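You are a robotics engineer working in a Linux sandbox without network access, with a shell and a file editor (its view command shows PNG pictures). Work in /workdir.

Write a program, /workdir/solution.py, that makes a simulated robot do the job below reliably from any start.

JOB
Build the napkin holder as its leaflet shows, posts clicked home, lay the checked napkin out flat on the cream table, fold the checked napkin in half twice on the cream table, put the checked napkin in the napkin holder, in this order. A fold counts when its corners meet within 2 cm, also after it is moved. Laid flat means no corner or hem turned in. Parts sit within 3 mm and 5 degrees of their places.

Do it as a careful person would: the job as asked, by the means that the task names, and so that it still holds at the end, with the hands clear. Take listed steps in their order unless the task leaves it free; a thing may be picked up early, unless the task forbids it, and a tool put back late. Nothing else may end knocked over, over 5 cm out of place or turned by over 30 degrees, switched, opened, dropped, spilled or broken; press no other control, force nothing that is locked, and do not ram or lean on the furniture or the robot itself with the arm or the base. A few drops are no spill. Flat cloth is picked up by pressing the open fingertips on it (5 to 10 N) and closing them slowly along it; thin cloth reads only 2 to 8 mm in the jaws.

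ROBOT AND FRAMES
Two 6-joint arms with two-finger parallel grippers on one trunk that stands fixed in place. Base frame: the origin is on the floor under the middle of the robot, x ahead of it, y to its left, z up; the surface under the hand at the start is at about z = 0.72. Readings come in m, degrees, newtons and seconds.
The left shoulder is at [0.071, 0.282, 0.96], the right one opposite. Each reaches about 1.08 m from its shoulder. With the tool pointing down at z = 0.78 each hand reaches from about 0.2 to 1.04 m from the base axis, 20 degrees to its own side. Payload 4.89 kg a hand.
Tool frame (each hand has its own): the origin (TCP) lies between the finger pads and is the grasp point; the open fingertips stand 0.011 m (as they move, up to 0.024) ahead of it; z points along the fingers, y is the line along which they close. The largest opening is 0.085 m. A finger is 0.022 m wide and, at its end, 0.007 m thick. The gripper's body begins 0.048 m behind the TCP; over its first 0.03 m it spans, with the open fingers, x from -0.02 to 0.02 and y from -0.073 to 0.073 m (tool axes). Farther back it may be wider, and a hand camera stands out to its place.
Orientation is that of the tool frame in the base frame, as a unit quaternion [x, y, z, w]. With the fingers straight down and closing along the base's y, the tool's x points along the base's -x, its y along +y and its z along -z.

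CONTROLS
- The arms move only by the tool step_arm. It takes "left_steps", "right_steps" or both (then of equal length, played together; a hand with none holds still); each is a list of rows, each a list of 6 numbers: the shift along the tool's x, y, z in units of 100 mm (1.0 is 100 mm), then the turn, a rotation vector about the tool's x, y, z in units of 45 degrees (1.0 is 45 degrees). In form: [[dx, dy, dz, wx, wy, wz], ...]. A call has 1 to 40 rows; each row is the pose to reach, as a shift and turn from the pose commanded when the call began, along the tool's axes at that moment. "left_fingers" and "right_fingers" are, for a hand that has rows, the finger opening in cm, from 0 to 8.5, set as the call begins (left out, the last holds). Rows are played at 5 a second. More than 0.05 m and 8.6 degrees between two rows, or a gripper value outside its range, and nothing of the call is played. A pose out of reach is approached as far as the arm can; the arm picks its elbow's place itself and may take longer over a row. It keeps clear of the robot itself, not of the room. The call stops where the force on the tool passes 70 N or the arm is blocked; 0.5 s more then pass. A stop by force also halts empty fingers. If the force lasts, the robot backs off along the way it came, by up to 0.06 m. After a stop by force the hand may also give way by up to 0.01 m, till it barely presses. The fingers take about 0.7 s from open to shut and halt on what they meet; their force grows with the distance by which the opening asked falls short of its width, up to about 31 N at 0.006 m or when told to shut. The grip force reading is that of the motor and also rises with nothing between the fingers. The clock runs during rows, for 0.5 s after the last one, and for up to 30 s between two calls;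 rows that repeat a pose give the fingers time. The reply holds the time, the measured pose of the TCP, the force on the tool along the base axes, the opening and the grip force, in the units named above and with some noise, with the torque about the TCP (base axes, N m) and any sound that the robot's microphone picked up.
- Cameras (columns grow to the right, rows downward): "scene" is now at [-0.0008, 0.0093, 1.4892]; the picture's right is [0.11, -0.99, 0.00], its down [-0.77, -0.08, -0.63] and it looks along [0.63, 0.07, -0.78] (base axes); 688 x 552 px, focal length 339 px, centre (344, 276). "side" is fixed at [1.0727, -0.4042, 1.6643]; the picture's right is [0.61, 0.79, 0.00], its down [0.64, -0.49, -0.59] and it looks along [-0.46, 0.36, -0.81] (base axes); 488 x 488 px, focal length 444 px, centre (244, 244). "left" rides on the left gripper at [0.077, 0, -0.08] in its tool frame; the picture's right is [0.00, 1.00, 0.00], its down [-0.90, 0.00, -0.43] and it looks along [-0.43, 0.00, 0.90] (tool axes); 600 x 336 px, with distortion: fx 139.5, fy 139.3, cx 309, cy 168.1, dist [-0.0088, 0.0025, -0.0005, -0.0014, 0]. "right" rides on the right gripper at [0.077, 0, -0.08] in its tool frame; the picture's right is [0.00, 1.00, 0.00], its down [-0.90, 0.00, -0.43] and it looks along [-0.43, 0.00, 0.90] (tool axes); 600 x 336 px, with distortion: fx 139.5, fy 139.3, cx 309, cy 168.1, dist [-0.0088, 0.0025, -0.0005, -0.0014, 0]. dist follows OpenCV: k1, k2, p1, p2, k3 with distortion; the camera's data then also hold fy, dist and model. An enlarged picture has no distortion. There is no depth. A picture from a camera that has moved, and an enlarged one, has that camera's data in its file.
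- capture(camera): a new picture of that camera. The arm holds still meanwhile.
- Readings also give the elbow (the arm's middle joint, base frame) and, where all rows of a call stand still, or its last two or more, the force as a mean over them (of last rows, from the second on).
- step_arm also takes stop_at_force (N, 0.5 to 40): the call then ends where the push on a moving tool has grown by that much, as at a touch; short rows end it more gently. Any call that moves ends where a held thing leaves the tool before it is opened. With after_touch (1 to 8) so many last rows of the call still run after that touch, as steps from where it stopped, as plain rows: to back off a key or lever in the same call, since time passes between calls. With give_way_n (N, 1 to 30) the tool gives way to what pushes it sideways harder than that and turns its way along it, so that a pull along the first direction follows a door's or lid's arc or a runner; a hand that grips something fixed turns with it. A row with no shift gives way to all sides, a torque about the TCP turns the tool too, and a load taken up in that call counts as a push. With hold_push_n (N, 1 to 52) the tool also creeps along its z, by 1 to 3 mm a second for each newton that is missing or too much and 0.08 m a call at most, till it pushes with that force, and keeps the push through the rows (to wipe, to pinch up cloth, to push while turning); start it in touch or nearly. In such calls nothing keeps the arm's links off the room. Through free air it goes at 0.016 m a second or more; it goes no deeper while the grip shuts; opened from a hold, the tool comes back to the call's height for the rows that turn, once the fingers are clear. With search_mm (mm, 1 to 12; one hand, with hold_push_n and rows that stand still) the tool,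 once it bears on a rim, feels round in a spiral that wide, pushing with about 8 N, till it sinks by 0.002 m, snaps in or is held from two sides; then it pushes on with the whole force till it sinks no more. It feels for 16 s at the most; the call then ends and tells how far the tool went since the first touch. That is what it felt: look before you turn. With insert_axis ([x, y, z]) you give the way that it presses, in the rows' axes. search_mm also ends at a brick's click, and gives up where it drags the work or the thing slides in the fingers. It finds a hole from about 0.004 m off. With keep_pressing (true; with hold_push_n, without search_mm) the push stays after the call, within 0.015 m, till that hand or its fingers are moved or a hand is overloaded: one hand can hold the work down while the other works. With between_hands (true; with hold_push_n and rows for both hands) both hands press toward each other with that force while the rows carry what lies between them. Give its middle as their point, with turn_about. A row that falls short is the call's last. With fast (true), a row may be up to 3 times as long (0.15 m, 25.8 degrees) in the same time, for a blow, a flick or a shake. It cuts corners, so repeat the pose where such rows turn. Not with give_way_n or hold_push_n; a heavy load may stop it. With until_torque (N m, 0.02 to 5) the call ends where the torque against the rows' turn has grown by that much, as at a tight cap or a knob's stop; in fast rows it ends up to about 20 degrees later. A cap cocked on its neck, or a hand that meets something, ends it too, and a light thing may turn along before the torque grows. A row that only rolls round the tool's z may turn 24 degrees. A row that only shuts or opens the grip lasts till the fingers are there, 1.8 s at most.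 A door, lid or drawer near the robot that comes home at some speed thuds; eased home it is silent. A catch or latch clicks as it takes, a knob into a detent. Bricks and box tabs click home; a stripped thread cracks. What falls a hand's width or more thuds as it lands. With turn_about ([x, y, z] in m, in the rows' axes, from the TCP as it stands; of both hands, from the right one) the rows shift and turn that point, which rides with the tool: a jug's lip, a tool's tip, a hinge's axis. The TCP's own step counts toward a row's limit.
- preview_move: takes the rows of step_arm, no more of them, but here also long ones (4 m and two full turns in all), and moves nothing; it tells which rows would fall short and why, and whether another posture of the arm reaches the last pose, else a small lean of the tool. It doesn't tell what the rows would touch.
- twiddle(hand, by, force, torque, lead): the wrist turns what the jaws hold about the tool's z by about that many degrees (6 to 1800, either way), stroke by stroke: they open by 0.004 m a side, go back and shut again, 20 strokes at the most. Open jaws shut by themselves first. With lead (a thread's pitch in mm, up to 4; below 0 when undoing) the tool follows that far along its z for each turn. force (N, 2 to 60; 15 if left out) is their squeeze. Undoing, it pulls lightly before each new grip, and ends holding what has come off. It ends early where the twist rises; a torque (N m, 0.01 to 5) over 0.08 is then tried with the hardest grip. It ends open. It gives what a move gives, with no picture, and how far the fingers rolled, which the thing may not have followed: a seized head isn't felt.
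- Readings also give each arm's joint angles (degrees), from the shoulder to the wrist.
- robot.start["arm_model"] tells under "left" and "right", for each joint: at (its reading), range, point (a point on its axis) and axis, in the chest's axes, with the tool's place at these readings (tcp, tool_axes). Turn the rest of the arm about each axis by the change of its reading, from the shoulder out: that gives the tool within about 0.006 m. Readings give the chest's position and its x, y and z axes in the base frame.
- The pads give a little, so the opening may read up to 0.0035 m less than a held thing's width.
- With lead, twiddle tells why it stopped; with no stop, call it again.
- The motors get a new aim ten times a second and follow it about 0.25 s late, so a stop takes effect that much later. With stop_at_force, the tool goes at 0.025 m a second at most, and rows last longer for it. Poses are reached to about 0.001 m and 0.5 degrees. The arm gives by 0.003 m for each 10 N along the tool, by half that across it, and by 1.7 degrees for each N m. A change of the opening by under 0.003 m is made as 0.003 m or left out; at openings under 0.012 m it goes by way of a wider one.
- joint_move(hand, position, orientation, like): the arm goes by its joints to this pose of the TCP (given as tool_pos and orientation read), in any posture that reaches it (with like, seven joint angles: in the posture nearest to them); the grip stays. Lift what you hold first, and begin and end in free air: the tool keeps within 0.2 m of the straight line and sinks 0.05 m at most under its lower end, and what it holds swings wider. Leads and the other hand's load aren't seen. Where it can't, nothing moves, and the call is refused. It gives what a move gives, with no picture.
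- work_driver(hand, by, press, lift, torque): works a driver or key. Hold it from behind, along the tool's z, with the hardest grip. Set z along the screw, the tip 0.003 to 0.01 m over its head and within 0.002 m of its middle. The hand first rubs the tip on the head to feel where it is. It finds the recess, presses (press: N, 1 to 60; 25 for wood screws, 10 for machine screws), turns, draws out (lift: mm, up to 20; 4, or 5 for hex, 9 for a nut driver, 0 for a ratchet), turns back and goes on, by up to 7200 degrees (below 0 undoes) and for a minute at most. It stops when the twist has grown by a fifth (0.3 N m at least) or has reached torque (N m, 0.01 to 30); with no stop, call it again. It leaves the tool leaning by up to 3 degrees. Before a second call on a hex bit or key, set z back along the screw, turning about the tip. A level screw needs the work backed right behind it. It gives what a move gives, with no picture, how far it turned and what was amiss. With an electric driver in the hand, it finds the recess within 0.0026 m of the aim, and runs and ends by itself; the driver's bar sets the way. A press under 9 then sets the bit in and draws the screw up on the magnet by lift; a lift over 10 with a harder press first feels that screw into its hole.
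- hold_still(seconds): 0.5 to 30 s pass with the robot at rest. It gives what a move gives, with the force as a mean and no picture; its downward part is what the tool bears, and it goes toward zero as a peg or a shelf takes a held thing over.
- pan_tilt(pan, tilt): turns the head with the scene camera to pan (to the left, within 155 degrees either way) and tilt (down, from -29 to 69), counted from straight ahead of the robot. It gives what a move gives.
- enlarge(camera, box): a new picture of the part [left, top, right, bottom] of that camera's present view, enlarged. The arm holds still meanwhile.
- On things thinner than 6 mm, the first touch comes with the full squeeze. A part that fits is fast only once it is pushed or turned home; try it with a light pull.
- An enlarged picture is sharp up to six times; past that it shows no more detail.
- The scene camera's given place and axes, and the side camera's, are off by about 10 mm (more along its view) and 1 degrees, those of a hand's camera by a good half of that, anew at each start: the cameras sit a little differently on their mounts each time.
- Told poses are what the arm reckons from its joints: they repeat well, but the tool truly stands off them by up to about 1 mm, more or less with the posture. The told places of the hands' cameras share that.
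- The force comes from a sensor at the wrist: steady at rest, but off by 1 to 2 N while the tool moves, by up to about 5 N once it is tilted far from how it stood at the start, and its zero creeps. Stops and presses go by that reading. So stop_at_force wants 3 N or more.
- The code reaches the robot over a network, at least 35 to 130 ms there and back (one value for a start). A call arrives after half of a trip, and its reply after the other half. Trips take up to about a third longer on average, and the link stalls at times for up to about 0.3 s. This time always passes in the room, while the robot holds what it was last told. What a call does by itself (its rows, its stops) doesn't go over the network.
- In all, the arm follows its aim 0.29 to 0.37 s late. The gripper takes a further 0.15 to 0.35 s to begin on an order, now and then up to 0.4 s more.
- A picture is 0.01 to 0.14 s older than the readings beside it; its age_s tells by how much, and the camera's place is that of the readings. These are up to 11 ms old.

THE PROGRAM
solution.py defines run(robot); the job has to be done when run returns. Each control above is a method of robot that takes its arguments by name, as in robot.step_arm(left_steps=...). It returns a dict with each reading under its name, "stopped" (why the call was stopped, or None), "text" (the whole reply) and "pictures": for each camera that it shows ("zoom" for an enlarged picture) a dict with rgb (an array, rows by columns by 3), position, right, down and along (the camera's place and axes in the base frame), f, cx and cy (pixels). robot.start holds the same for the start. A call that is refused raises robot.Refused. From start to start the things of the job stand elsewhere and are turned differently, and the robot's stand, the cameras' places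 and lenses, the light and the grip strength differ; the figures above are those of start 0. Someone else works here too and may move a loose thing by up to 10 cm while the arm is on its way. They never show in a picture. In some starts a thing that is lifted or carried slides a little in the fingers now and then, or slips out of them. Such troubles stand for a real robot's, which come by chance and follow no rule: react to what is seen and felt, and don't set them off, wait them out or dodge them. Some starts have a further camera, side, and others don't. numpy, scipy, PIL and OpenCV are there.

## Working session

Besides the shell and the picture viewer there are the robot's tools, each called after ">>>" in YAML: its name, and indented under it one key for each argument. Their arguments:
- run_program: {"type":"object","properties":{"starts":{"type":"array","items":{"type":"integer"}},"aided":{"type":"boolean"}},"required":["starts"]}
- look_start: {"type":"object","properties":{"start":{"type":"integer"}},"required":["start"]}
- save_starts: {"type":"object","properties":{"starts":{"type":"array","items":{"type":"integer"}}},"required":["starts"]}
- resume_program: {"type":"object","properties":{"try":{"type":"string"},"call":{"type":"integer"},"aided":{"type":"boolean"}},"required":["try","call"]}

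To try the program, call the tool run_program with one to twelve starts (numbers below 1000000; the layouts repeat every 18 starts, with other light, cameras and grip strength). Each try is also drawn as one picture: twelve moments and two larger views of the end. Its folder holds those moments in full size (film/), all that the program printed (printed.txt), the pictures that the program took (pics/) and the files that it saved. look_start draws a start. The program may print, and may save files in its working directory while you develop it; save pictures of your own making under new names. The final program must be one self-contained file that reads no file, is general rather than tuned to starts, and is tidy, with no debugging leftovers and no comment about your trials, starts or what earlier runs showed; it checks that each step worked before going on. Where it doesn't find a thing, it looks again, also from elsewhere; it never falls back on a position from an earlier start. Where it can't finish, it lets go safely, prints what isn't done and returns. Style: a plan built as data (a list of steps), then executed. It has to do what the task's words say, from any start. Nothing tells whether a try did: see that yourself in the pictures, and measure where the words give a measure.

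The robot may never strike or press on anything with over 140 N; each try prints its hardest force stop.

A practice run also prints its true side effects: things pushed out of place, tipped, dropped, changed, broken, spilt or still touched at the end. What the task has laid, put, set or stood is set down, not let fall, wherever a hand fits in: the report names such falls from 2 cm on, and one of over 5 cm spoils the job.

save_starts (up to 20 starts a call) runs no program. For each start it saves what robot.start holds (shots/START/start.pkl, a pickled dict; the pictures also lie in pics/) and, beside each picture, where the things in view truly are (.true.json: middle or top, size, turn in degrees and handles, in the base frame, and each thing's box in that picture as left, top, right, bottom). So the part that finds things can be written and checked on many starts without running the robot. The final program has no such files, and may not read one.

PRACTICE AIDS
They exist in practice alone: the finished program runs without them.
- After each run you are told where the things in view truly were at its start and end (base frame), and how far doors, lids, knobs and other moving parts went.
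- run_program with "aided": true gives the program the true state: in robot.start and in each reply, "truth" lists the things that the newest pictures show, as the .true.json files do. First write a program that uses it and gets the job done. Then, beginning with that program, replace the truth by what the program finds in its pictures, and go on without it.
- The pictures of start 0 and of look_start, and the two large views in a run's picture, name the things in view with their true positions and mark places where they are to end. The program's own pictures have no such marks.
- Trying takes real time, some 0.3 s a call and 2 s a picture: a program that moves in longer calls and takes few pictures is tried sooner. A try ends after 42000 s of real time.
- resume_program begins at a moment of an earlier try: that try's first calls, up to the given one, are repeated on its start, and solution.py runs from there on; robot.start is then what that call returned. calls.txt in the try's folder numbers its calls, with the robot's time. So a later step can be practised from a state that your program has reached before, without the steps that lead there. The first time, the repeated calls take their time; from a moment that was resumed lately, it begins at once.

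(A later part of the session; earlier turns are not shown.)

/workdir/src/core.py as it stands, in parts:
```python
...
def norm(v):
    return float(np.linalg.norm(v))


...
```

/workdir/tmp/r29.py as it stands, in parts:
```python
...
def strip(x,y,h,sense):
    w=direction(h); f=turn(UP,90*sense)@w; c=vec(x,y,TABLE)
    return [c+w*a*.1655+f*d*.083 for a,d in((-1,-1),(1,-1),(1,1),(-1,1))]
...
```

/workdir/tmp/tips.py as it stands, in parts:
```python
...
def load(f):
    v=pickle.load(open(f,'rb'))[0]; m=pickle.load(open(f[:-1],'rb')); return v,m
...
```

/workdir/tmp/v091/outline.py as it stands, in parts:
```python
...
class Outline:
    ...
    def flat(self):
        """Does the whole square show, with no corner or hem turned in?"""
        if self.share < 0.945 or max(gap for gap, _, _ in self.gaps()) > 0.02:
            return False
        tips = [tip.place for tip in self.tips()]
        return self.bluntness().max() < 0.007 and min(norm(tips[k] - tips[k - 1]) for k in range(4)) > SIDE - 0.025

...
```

View /workdir/tmp/k.png

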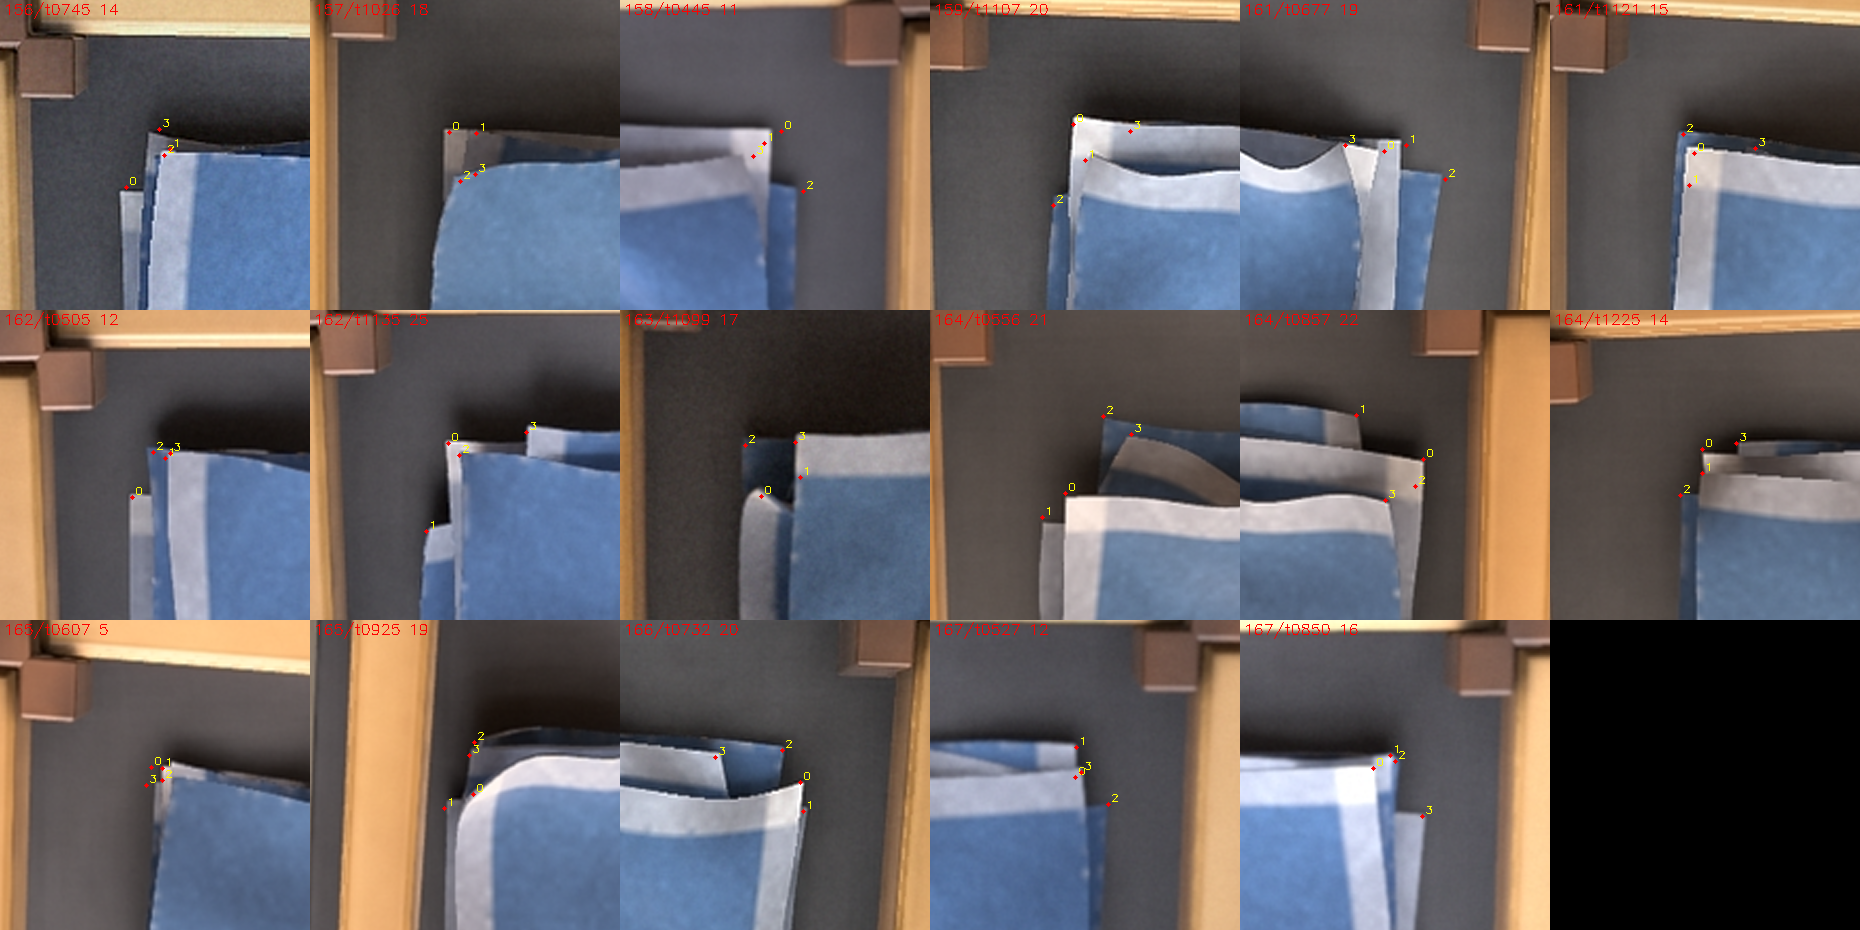

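```bash
cd /workdir; cat > tmp/lay.py <<'E'
"offsets by layer (bottom..top) in (u toward free end, v out of the hem side, z)"
import sys,glob,pickle,re,numpy as np
np.set_printoptions(suppress=True,linewidth=200)
rows={}
for d in sorted(glob.glob(f'runs/{sys.argv[1]}_start*')):
    order=None; flat=None; way=None; step=''; n=0; k=0
    for l in open(d+'/log.txt'):
        if l.startswith('#'): n=int(l.split()[0][1:]); continue
        l=l[6:].strip()
        if l.startswith('STEP'): step=l[5:].rsplit(' ',1)[0]; k=0 if 'again' in step else k
        if l.startswith('cloth') and step.startswith('lay'):
            try: flat=np.array(pickle.load(open(f'{d}/d{int(l.split()[1]):03d}_state.pk','rb'))['truth']['own_corners'])
            except Exception as e: flat=None; err=e
        if l.startswith('plan') and step=='fold the napkin in half':
            a=np.radians(float(l.split()[5])); inner=None if flat is None else set(np.argsort(flat@(np.cos(a),np.sin(a),0))[2:]); order=None
        if l.startswith('pinch') and 'again' in step: k+=1
        if l.startswith('TIP') and l.split()[1] in ('shut0','hang0','loose0','stow0','end0'):
            tag=l.split()[1]; m=pickle.load(open(f'{d}/t{n:04d}_{tag}.pk','rb')); c=m['corners']; T=m['tools']
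            if tag!='end0':
                tips=[t[:3,3]+t[:3,2]*.024 for t in T.values()]; tips.sort(key=lambda p:np.linalg.norm((p-c.mean(0))[:2])); v=(tips[0]-tips[1])*(1,1,0); v/=np.linalg.norm(v); u=np.cross((0,0,1),v); u*=-np.sign(u[0]); o=tips[0]
            else: v,u=m['hems']; o=m['holder'][:3,3]
            if tag=='shut0':
                if inner is None: print(d,'no flat',err); order=None; continue
                front=set(np.argsort(c@u)[:2]); order=[(front-inner).pop(),(front&inner).pop(),(inner-front).pop(),({0,1,2,3}-inner-front).pop()]; print(d[5:],n,'order',list(map(int,order)),'pinches',k)
            if order is None: continue
            r=1000*(c[order]-o)@np.array([u,v,(0,0,1)]).T; rows.setdefault(tag,[]).append(r)
            if 'v' in sys.argv: print(f'   {tag:7s}',' '.join('(%4d %4d %4d)'%tuple(np.round(x)) for x in r),l.split()[2])
for tag,r in rows.items():
    r=np.array(r); print(tag,len(r),'median',' '.join('(%4d %4d %4d)'%tuple(np.round(x)) for x in np.median(r,0)))
    if tag!='shut0':
        r=r-r.mean(1,keepdims=True); print('      rel   ',' '.join('(%4d %4d %4d)'%tuple(np.round(x)) for x in np.median(r,0)),' mad',' '.join('(%2d %2d %2d)'%tuple(np.round(x)) for x in 1.48*np.median(abs(r-np.median(r,0)),0)))
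E
python3 tmp/lay.py 091 v 2>&1 | tail -130
```

```text
091_start156 719 order [0, 3, 2, 1] pinches 1
   shut0   (-151   16    6) (-154   16    0) ( 150   15   -3) ( 154   13   -3) 308
   hang0   ( -17   15 -150) (  -6   12 -158) (   7   12 -154) (  15   13 -153) 32
   loose0  ( 140   18  -12) ( 154   12  -12) ( 152   13   -7) ( 153   14   -6) 15
   stow0   ( -15   18 -154) (  -3   13 -163) (   8   12 -161) (  12   14 -156) 27
   end0    (  78   87    1) (  89   81    3) (  85   80    9) (  86   79   10) 14
091_start156 1301 order [3, 2, 1, 0] pinches 5
   shut0   (-146   11    2) (-159    9   -3) ( 135   25   -4) ( 139   26   -4) 298
   hang0   (  -4    9 -147) (  -3   -6 -169) (  11   21 -138) (  20   35 -133) 59
   loose0  ( 140    8  -12) ( 162    0  -12) ( 138   28  -10) ( 135   38  -12) 47
   stow0   ( -18   16 -148) ( -16    2 -173) (  -1   25 -142) (   6   35 -146) 48
091_start157 1000 order [3, 0, 1, 2] pinches 1
   shut0   (-150   14    0) (-154   21   -2) ( 148   22   -2) ( 144   21    9) 302
   hang0   ( -14   11 -150) (  -4   17 -156) (   0   15 -154) (  24   12 -145) 38
   loose0  ( 139    7  -11) ( 151   20  -12) ( 152   21  -11) ( 148   19    1) 19
   stow0   ( -10   13 -153) (   1   24 -159) (   1   21 -158) (  22   21 -147) 34
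   end0    (  75   78    1) (  82   83    2) (  82   78    3) (  75   81   19) 18
091_start158 419 order [2, 1, 0, 3] pinches 3
   shut0   (-148   22   -4) (-145   24   -4) ( 154   12   -4) ( 141   19   -4) 302
   hang0   (  -6   16 -151) (  -7   13 -154) (  -1   10 -159) (   7   15 -149) 15
   loose0  ( 145   19  -11) ( 152   12  -12) ( 157   15  -10) ( 149   16   -9) 13
   stow0   (   5   18 -154) (   2   13 -161) (  11   15 -163) (   9   16 -153) 11
   end0    (  74   91    2) (  82   84    1) (  84   87    2) (  80   82    4) 11
091_start159 1081 order [2, 3, 0, 1] pinches 2
   shut0   (-146   20    5) (-152   10   -2) ( 141   30   -1) ( 137   27    0) 294
   hang0   (  -8   18 -149) (   5    7 -151) (  17   21 -151) (  18   18 -146) 26
   loose0  ( 140   17  -11) ( 152    7   -6) ( 151   22  -10) ( 149   17   -8) 16
   stow0   ( -11   23 -151) (   1    8 -161) (   3   18 -164) (   6   20 -152) 21
   end0    (  73   83    3) (  86   69    9) (  87   79    8) (  81   77    8) 20
091_start160 551 order [3, 0, 1, 2] pinches 6
   shut0   (-152   13    0) (-153   13   -4) ( 142   16   -4) ( 132   25   -1) 295
   hang0   ( -13   15 -152) (   1   17 -155) (   7    8 -156) (  11   26 -138) 30
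   loose0  ( 146   24  -12) ( 152   21   -7) ( 154   14   -8) ( 138   28   -6) 21
091_start161 651 order [2, 1, 0, 3] pinches 2
   shut0   (-153   13    0) (-154   12   -3) ( 150   11    0) ( 141   12   -2) 304
   hang0   (  -5   15 -154) (   5    8 -156) (   8   -1 -150) (   9    0 -152) 21
   loose0  ( 145   19  -12) ( 152   13   -9) ( 151   10   -9) ( 151    6   -7) 15
   stow0   (  -8   20 -156) (   0   10 -159) (   4    6 -156) (  10    4 -155) 24
   end0    (  74   93    1) (  80   86    3) (  79   82    4) (  79   75    5) 19
091_start161 1096 order [1, 2, 3, 0] pinches 3
   shut0   (-138   25   -1) (-151   26   -3) ( 151   10   -2) ( 133   31   -3) 302
   hang0   ( -18   14 -149) (  -6   16 -155) (  -8    5 -154) (  13   19 -152) 32
   loose0  ( 139   19  -12) ( 150   18  -10) ( 152    7   -8) ( 151   17  -10) 18
   stow0   ( -10   14 -152) (   1   17 -158) (  -2    7 -157) (   8   21 -154) 19
   end0    (  74   83    1) (  83   85    4) (  82   72    7) (  80   83    5) 15
091_start162 479 order [0, 1, 2, 3] pinches 2
   shut0   (-152   19   -2) (-154   15   -3) ( 153   15   -3) ( 148   14    0) 306
   hang0   ( -13   23 -153) (  -4   15 -156) (   4   19 -156) (  17   14 -151) 31
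   loose0  ( 146   20  -12) ( 154   14  -11) ( 154   19  -10) ( 152   15   -8) 10
   stow0   (  -3   24 -158) (   3   15 -163) (   9   20 -163) (  20   16 -157) 24
   end0    (  79   92    1) (  86   87    3) (  87   89    4) (  87   86    7) 12
091_start162 1110 order [1, 0, 3, 2] pinches 6
   shut0   (-133   23    1) (-142   28   -4) ( 148   10   -3) ( 151   10   -2) 293
   hang0   ( -13   23 -138) (  -1   16 -156) (   6    3 -156) (  22    9 -153) 41
   loose0  ( 120   10   -9) ( 150   20  -11) ( 154    4   -8) ( 152   13   -9) 34
   stow0   ( -14   14 -147) (   1   17 -163) (   4    0 -162) (  15   15 -156) 31
   end0    (  69   89    9) (  84   85    7) (  85   71    9) (  82   83    7) 25
091_start163 1073 order [2, 1, 0, 3] pinches 8
   shut0   (-134   27   -2) (-127    3   -2) ( 149   14    5) ( 136   20    0) 284
   hang0   (  -7   19 -150) (   6   -1 -142) (  11    3 -149) (  12    5 -148) 26
   loose0  ( 141   23   -8) ( 146   11   -2) ( 145   19   -1) ( 145   16    0) 14
   stow0   (  -1   22 -154) (  12   11 -148) (  14   17 -151) (  14   17 -148) 18
   end0    (  77   87    5) (  72   77   14) (  69   84   15) (  78   78   19) 17
091_start164 530 order [1, 2, 3, 0] pinches 5
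   shut0   (-133   21    0) (-154   10   -3) ( 150    4   -3) ( 151   11   -3) 305
   hang0   ( -16   24 -136) ( -10   11 -158) (  -7    7 -152) (  22   15 -149) 42
   loose0  ( 126   29  -13) ( 151   11  -13) ( 153   15  -13) ( 151   21   -6) 31
   stow0   ( -13   22 -144) ( -12   11 -161) (  -9    8 -157) (   9   20 -149) 26
   end0    (  71   88    1) (  87   78    1) (  84   73    2) (  76   85   15) 21
091_start164 832 order [2, 1, 0, 3] pinches 2
   shut0   (-145   22   10) (-150   21    3) ( 150   23   -3) ( 148   19    9) 300
   hang0   ( -25   23 -143) (  -8   14 -155) (   9   20 -153) (  23   21 -142) 48
   loose0  ( 137   28  -12) ( 152   16  -12) ( 152   24   -5) ( 148   19    7) 24
   stow0   (  -9   32 -145) (  -2   19 -159) (  12   34 -147) (  20   27 -144) 29
   end0    (  73   94    1) (  85   83    1) (  78   95    7) (  72   88   18) 22
091_start164 1200 order [2, 3, 0, 1] pinches 2
   shut0   (-149    8    7) (-153    8   -3) ( 151   12   -1) ( 145   15   -3) 304
   hang0   ( -24   11 -151) (  -7    7 -153) (   4   10 -155) (   6   14 -151) 30
   loose0  ( 145   16  -12) ( 154    5  -10) ( 153   15   -9) ( 152   16   -9) 14
   stow0   ( -13   18 -156) (  -1    9 -161) (   0   18 -158) (   1   20 -154) 17
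   end0    (  79   80    1) (  87   70    5) (  87   76    6) (  83   76    6) 14
091_start165 581 order [3, 0, 1, 2] pinches 1
   shut0   (-151   17    2) (-155   16   -3) ( 148   20   -3) ( 149   17   -3) 304
   hang0   ( -17   17 -151) (  -2   16 -156) (   5   17 -156) (   6   17 -153) 23
   loose0  ( 146   19  -12) ( 150   18  -11) ( 152   18  -11) ( 151   16  -10) 6
   stow0   ( -13   16 -156) (  -2   16 -159) (   3   17 -159) (   5   19 -155) 18
   end0    (  83   85    1) (  86   85    3) (  86   83    4) (  84   82    5) 5
091_start165 900 order [1, 2, 3, 0] pinches 2
   shut0   (-143   24    0) (-155   22   -2) ( 144   21    4) ( 143   22   13) 299
   hang0   ( -16   21 -140) (  -5   19 -155) (  15   18 -144) (  36   13 -143) 53
   loose0  ( 129   30   -9) ( 145   24   -2) ( 145   24    3) ( 147   17    6) 27
   stow0   (  -4   25 -141) (   7   27 -151) (  18   25 -141) (  29   22 -141) 34
   end0    (  57  103    4) (  69   98   14) (  67   99   15) (  61   97   22) 19
091_start166 706 order [1, 2, 3, 0] pinches 3
   shut0   (-151   18   -3) (-154   21   -4) ( 144   19    4) ( 149   22    5) 303
   hang0   (  -8   20 -148) (   4   18 -157) (  13    8 -152) (  24   17 -149) 33
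   loose0  ( 141   24  -13) ( 155   16  -12) ( 151   12   -4) ( 150   22   -2) 18
   stow0   (   2   18 -151) (   8   18 -161) (  14    7 -157) (  23   23 -149) 22
   end0    (  73   92    1) (  83   87    3) (  82   75   10) (  78   91   10) 20
091_start166 1306 order [3, 0, 1, 2] pinches 1
   shut0   (-146   11    2) (-160   14   -5) ( 140   25   -5) ( 136   38   -5) 300
   hang0   ( -17   12 -145) (  -9    6 -168) (   0   15 -143) (  14   33 -139) 46
   loose0  ( 146   13   -8) ( 169    3   -6) ( 151   14   -7) ( 137   36  -12) 46
   stow0   ( -18    6 -149) ( -70  -72 -194) ( -71  -72 -183) (  13   32 -149) 140
091_start167 501 order [2, 1, 0, 3] pinches 2
   shut0   (-147   16    3) (-150   20   -4) ( 151    8   -4) ( 153   14   -4) 303
   hang0   ( -17   10 -150) (  -6   15 -152) (   5   10 -152) (  16   17 -149) 34
   loose0  ( 141   19  -13) ( 148   17  -11) ( 149   13  -10) ( 148   19  -10) 10
   stow0   (  -8   21 -152) (  -2   18 -158) (   6   20 -152) (  14   25 -150) 22
   end0    (  73   91    1) (  83   85    4) (  78   85    4) (  79   86    5) 12
091_start167 825 order [3, 2, 1, 0] pinches 2
   shut0   (-144   21    2) (-154   18   -4) ( 152    9   -3) ( 151    5    0) 306
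   hang0   ( -12   15 -150) (   3   11 -157) (  11   11 -156) (  14    9 -153) 27
   loose0  ( 143   19  -12) ( 154   14   -7) ( 154   14   -6) ( 152   12   -4) 14
   stow0   ( -10   16 -153) (   0   15 -160) (  12   13 -159) (  14   14 -156) 24
   end0    (  73   91    1) (  83   86    8) (  84   85    8) (  82   82   11) 16
shut0 20 median (-147   19    1) (-154   16   -3) ( 150   15   -3) ( 145   19   -2)
hang0 20 median ( -13   16 -150) (  -4   13 -156) (   6   11 -153) (  16   15 -149)
      rel    ( -15    2    3) (  -5   -1   -4) (   5   -1   -2) (  16    1    2)  mad ( 2  4  3) ( 4  4  3) ( 3  3  2) ( 8  4  2)
loose0 20 median ( 141   19  -12) ( 152   14  -11) ( 152   15   -9) ( 149   17   -7)
      rel    (  -7    3   -2) (   4   -2    0) (   3   -1    1) (   1    1    2)  mad ( 3  3  2) ( 2  5  2) ( 2  4  1) ( 1  4  2)
stow0 19 median ( -10   18 -152) (   0   15 -161) (   4   17 -158) (  13   20 -152)
      rel    ( -10    2    4) (  -4   -2   -4) (   3   -1   -2) (  12    2    3)  mad ( 2  4  3) ( 3  6  3) ( 3  3  3) ( 5  3  2)
end0 17 median (  74   89    1) (  83   85    3) (  84   82    7) (  80   82    8)
      rel    (  -6    5   -4) (   4   -1    0) (   3   -1    1) (   0   -1    3)  mad ( 2  1  2) ( 2  4  1) ( 2  2  1) ( 2  3  3)
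```

```bash
cd /workdir; ls; wc -l src/*.py
```

```text
cl.py
ds.py
edit.py
last.sh
lg.py
lib.py
mk.py
mkdev.sh
mock.py
mont.py
pics
rs.py
runs
shots
show.sh
solution.py
src
st.py
start0
strip.py
t1.py
t2.py
t3.py
t4.py
t5.py
t6.py
t7.py
t8.py
t9.py
tmp
   291 src/bench.py
   513 src/build.py
    74 src/cl0.py
    52 src/cl1.py
   542 src/cloth.py
   244 src/core.py
    50 src/d1.py
   172 src/dev.py
    82 src/dev0.py
     4 src/dev2.py
    21 src/e1.py
    24 src/e10.py
    18 src/e11.py
    19 src/e12.py
    40 src/e13.py
    37 src/e14.py
    27 src/e15.py
    42 src/e16.py
    38 src/e17.py
    42 src/e18.py
    31 src/e19.py
    16 src/e2.py
    48 src/e20.py
    16 src/e21.py
    79 src/e22.py
     5 src/e23.py
    59 src/e24.py
    98 src/e25.py
   102 src/e26.py
    12 src/e27.py
    80 src/e28.py
     8 src/e29.py
    26 src/e3.py
    17 src/e4.py
    19 src/e5.py
    14 src/e6.py
    36 src/e7.py
    35 src/e8.py
    17 src/e9.py
    72 src/eye.py
    92 src/face.py
   158 src/find.py
   156 src/fit.py
   381 src/flat.py
   380 src/fold.py
   345 src/hands.py
    14 src/m1.py
    14 src/m2.py
    65 src/main.py
   154 src/outline.py
    75 src/page.py
    86 src/room.py
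    47 src/rs.py
    20 src/x1.py
    11 src/x2.py
    65 src/x3.py
    12 src/x4.py
  5197 total
```

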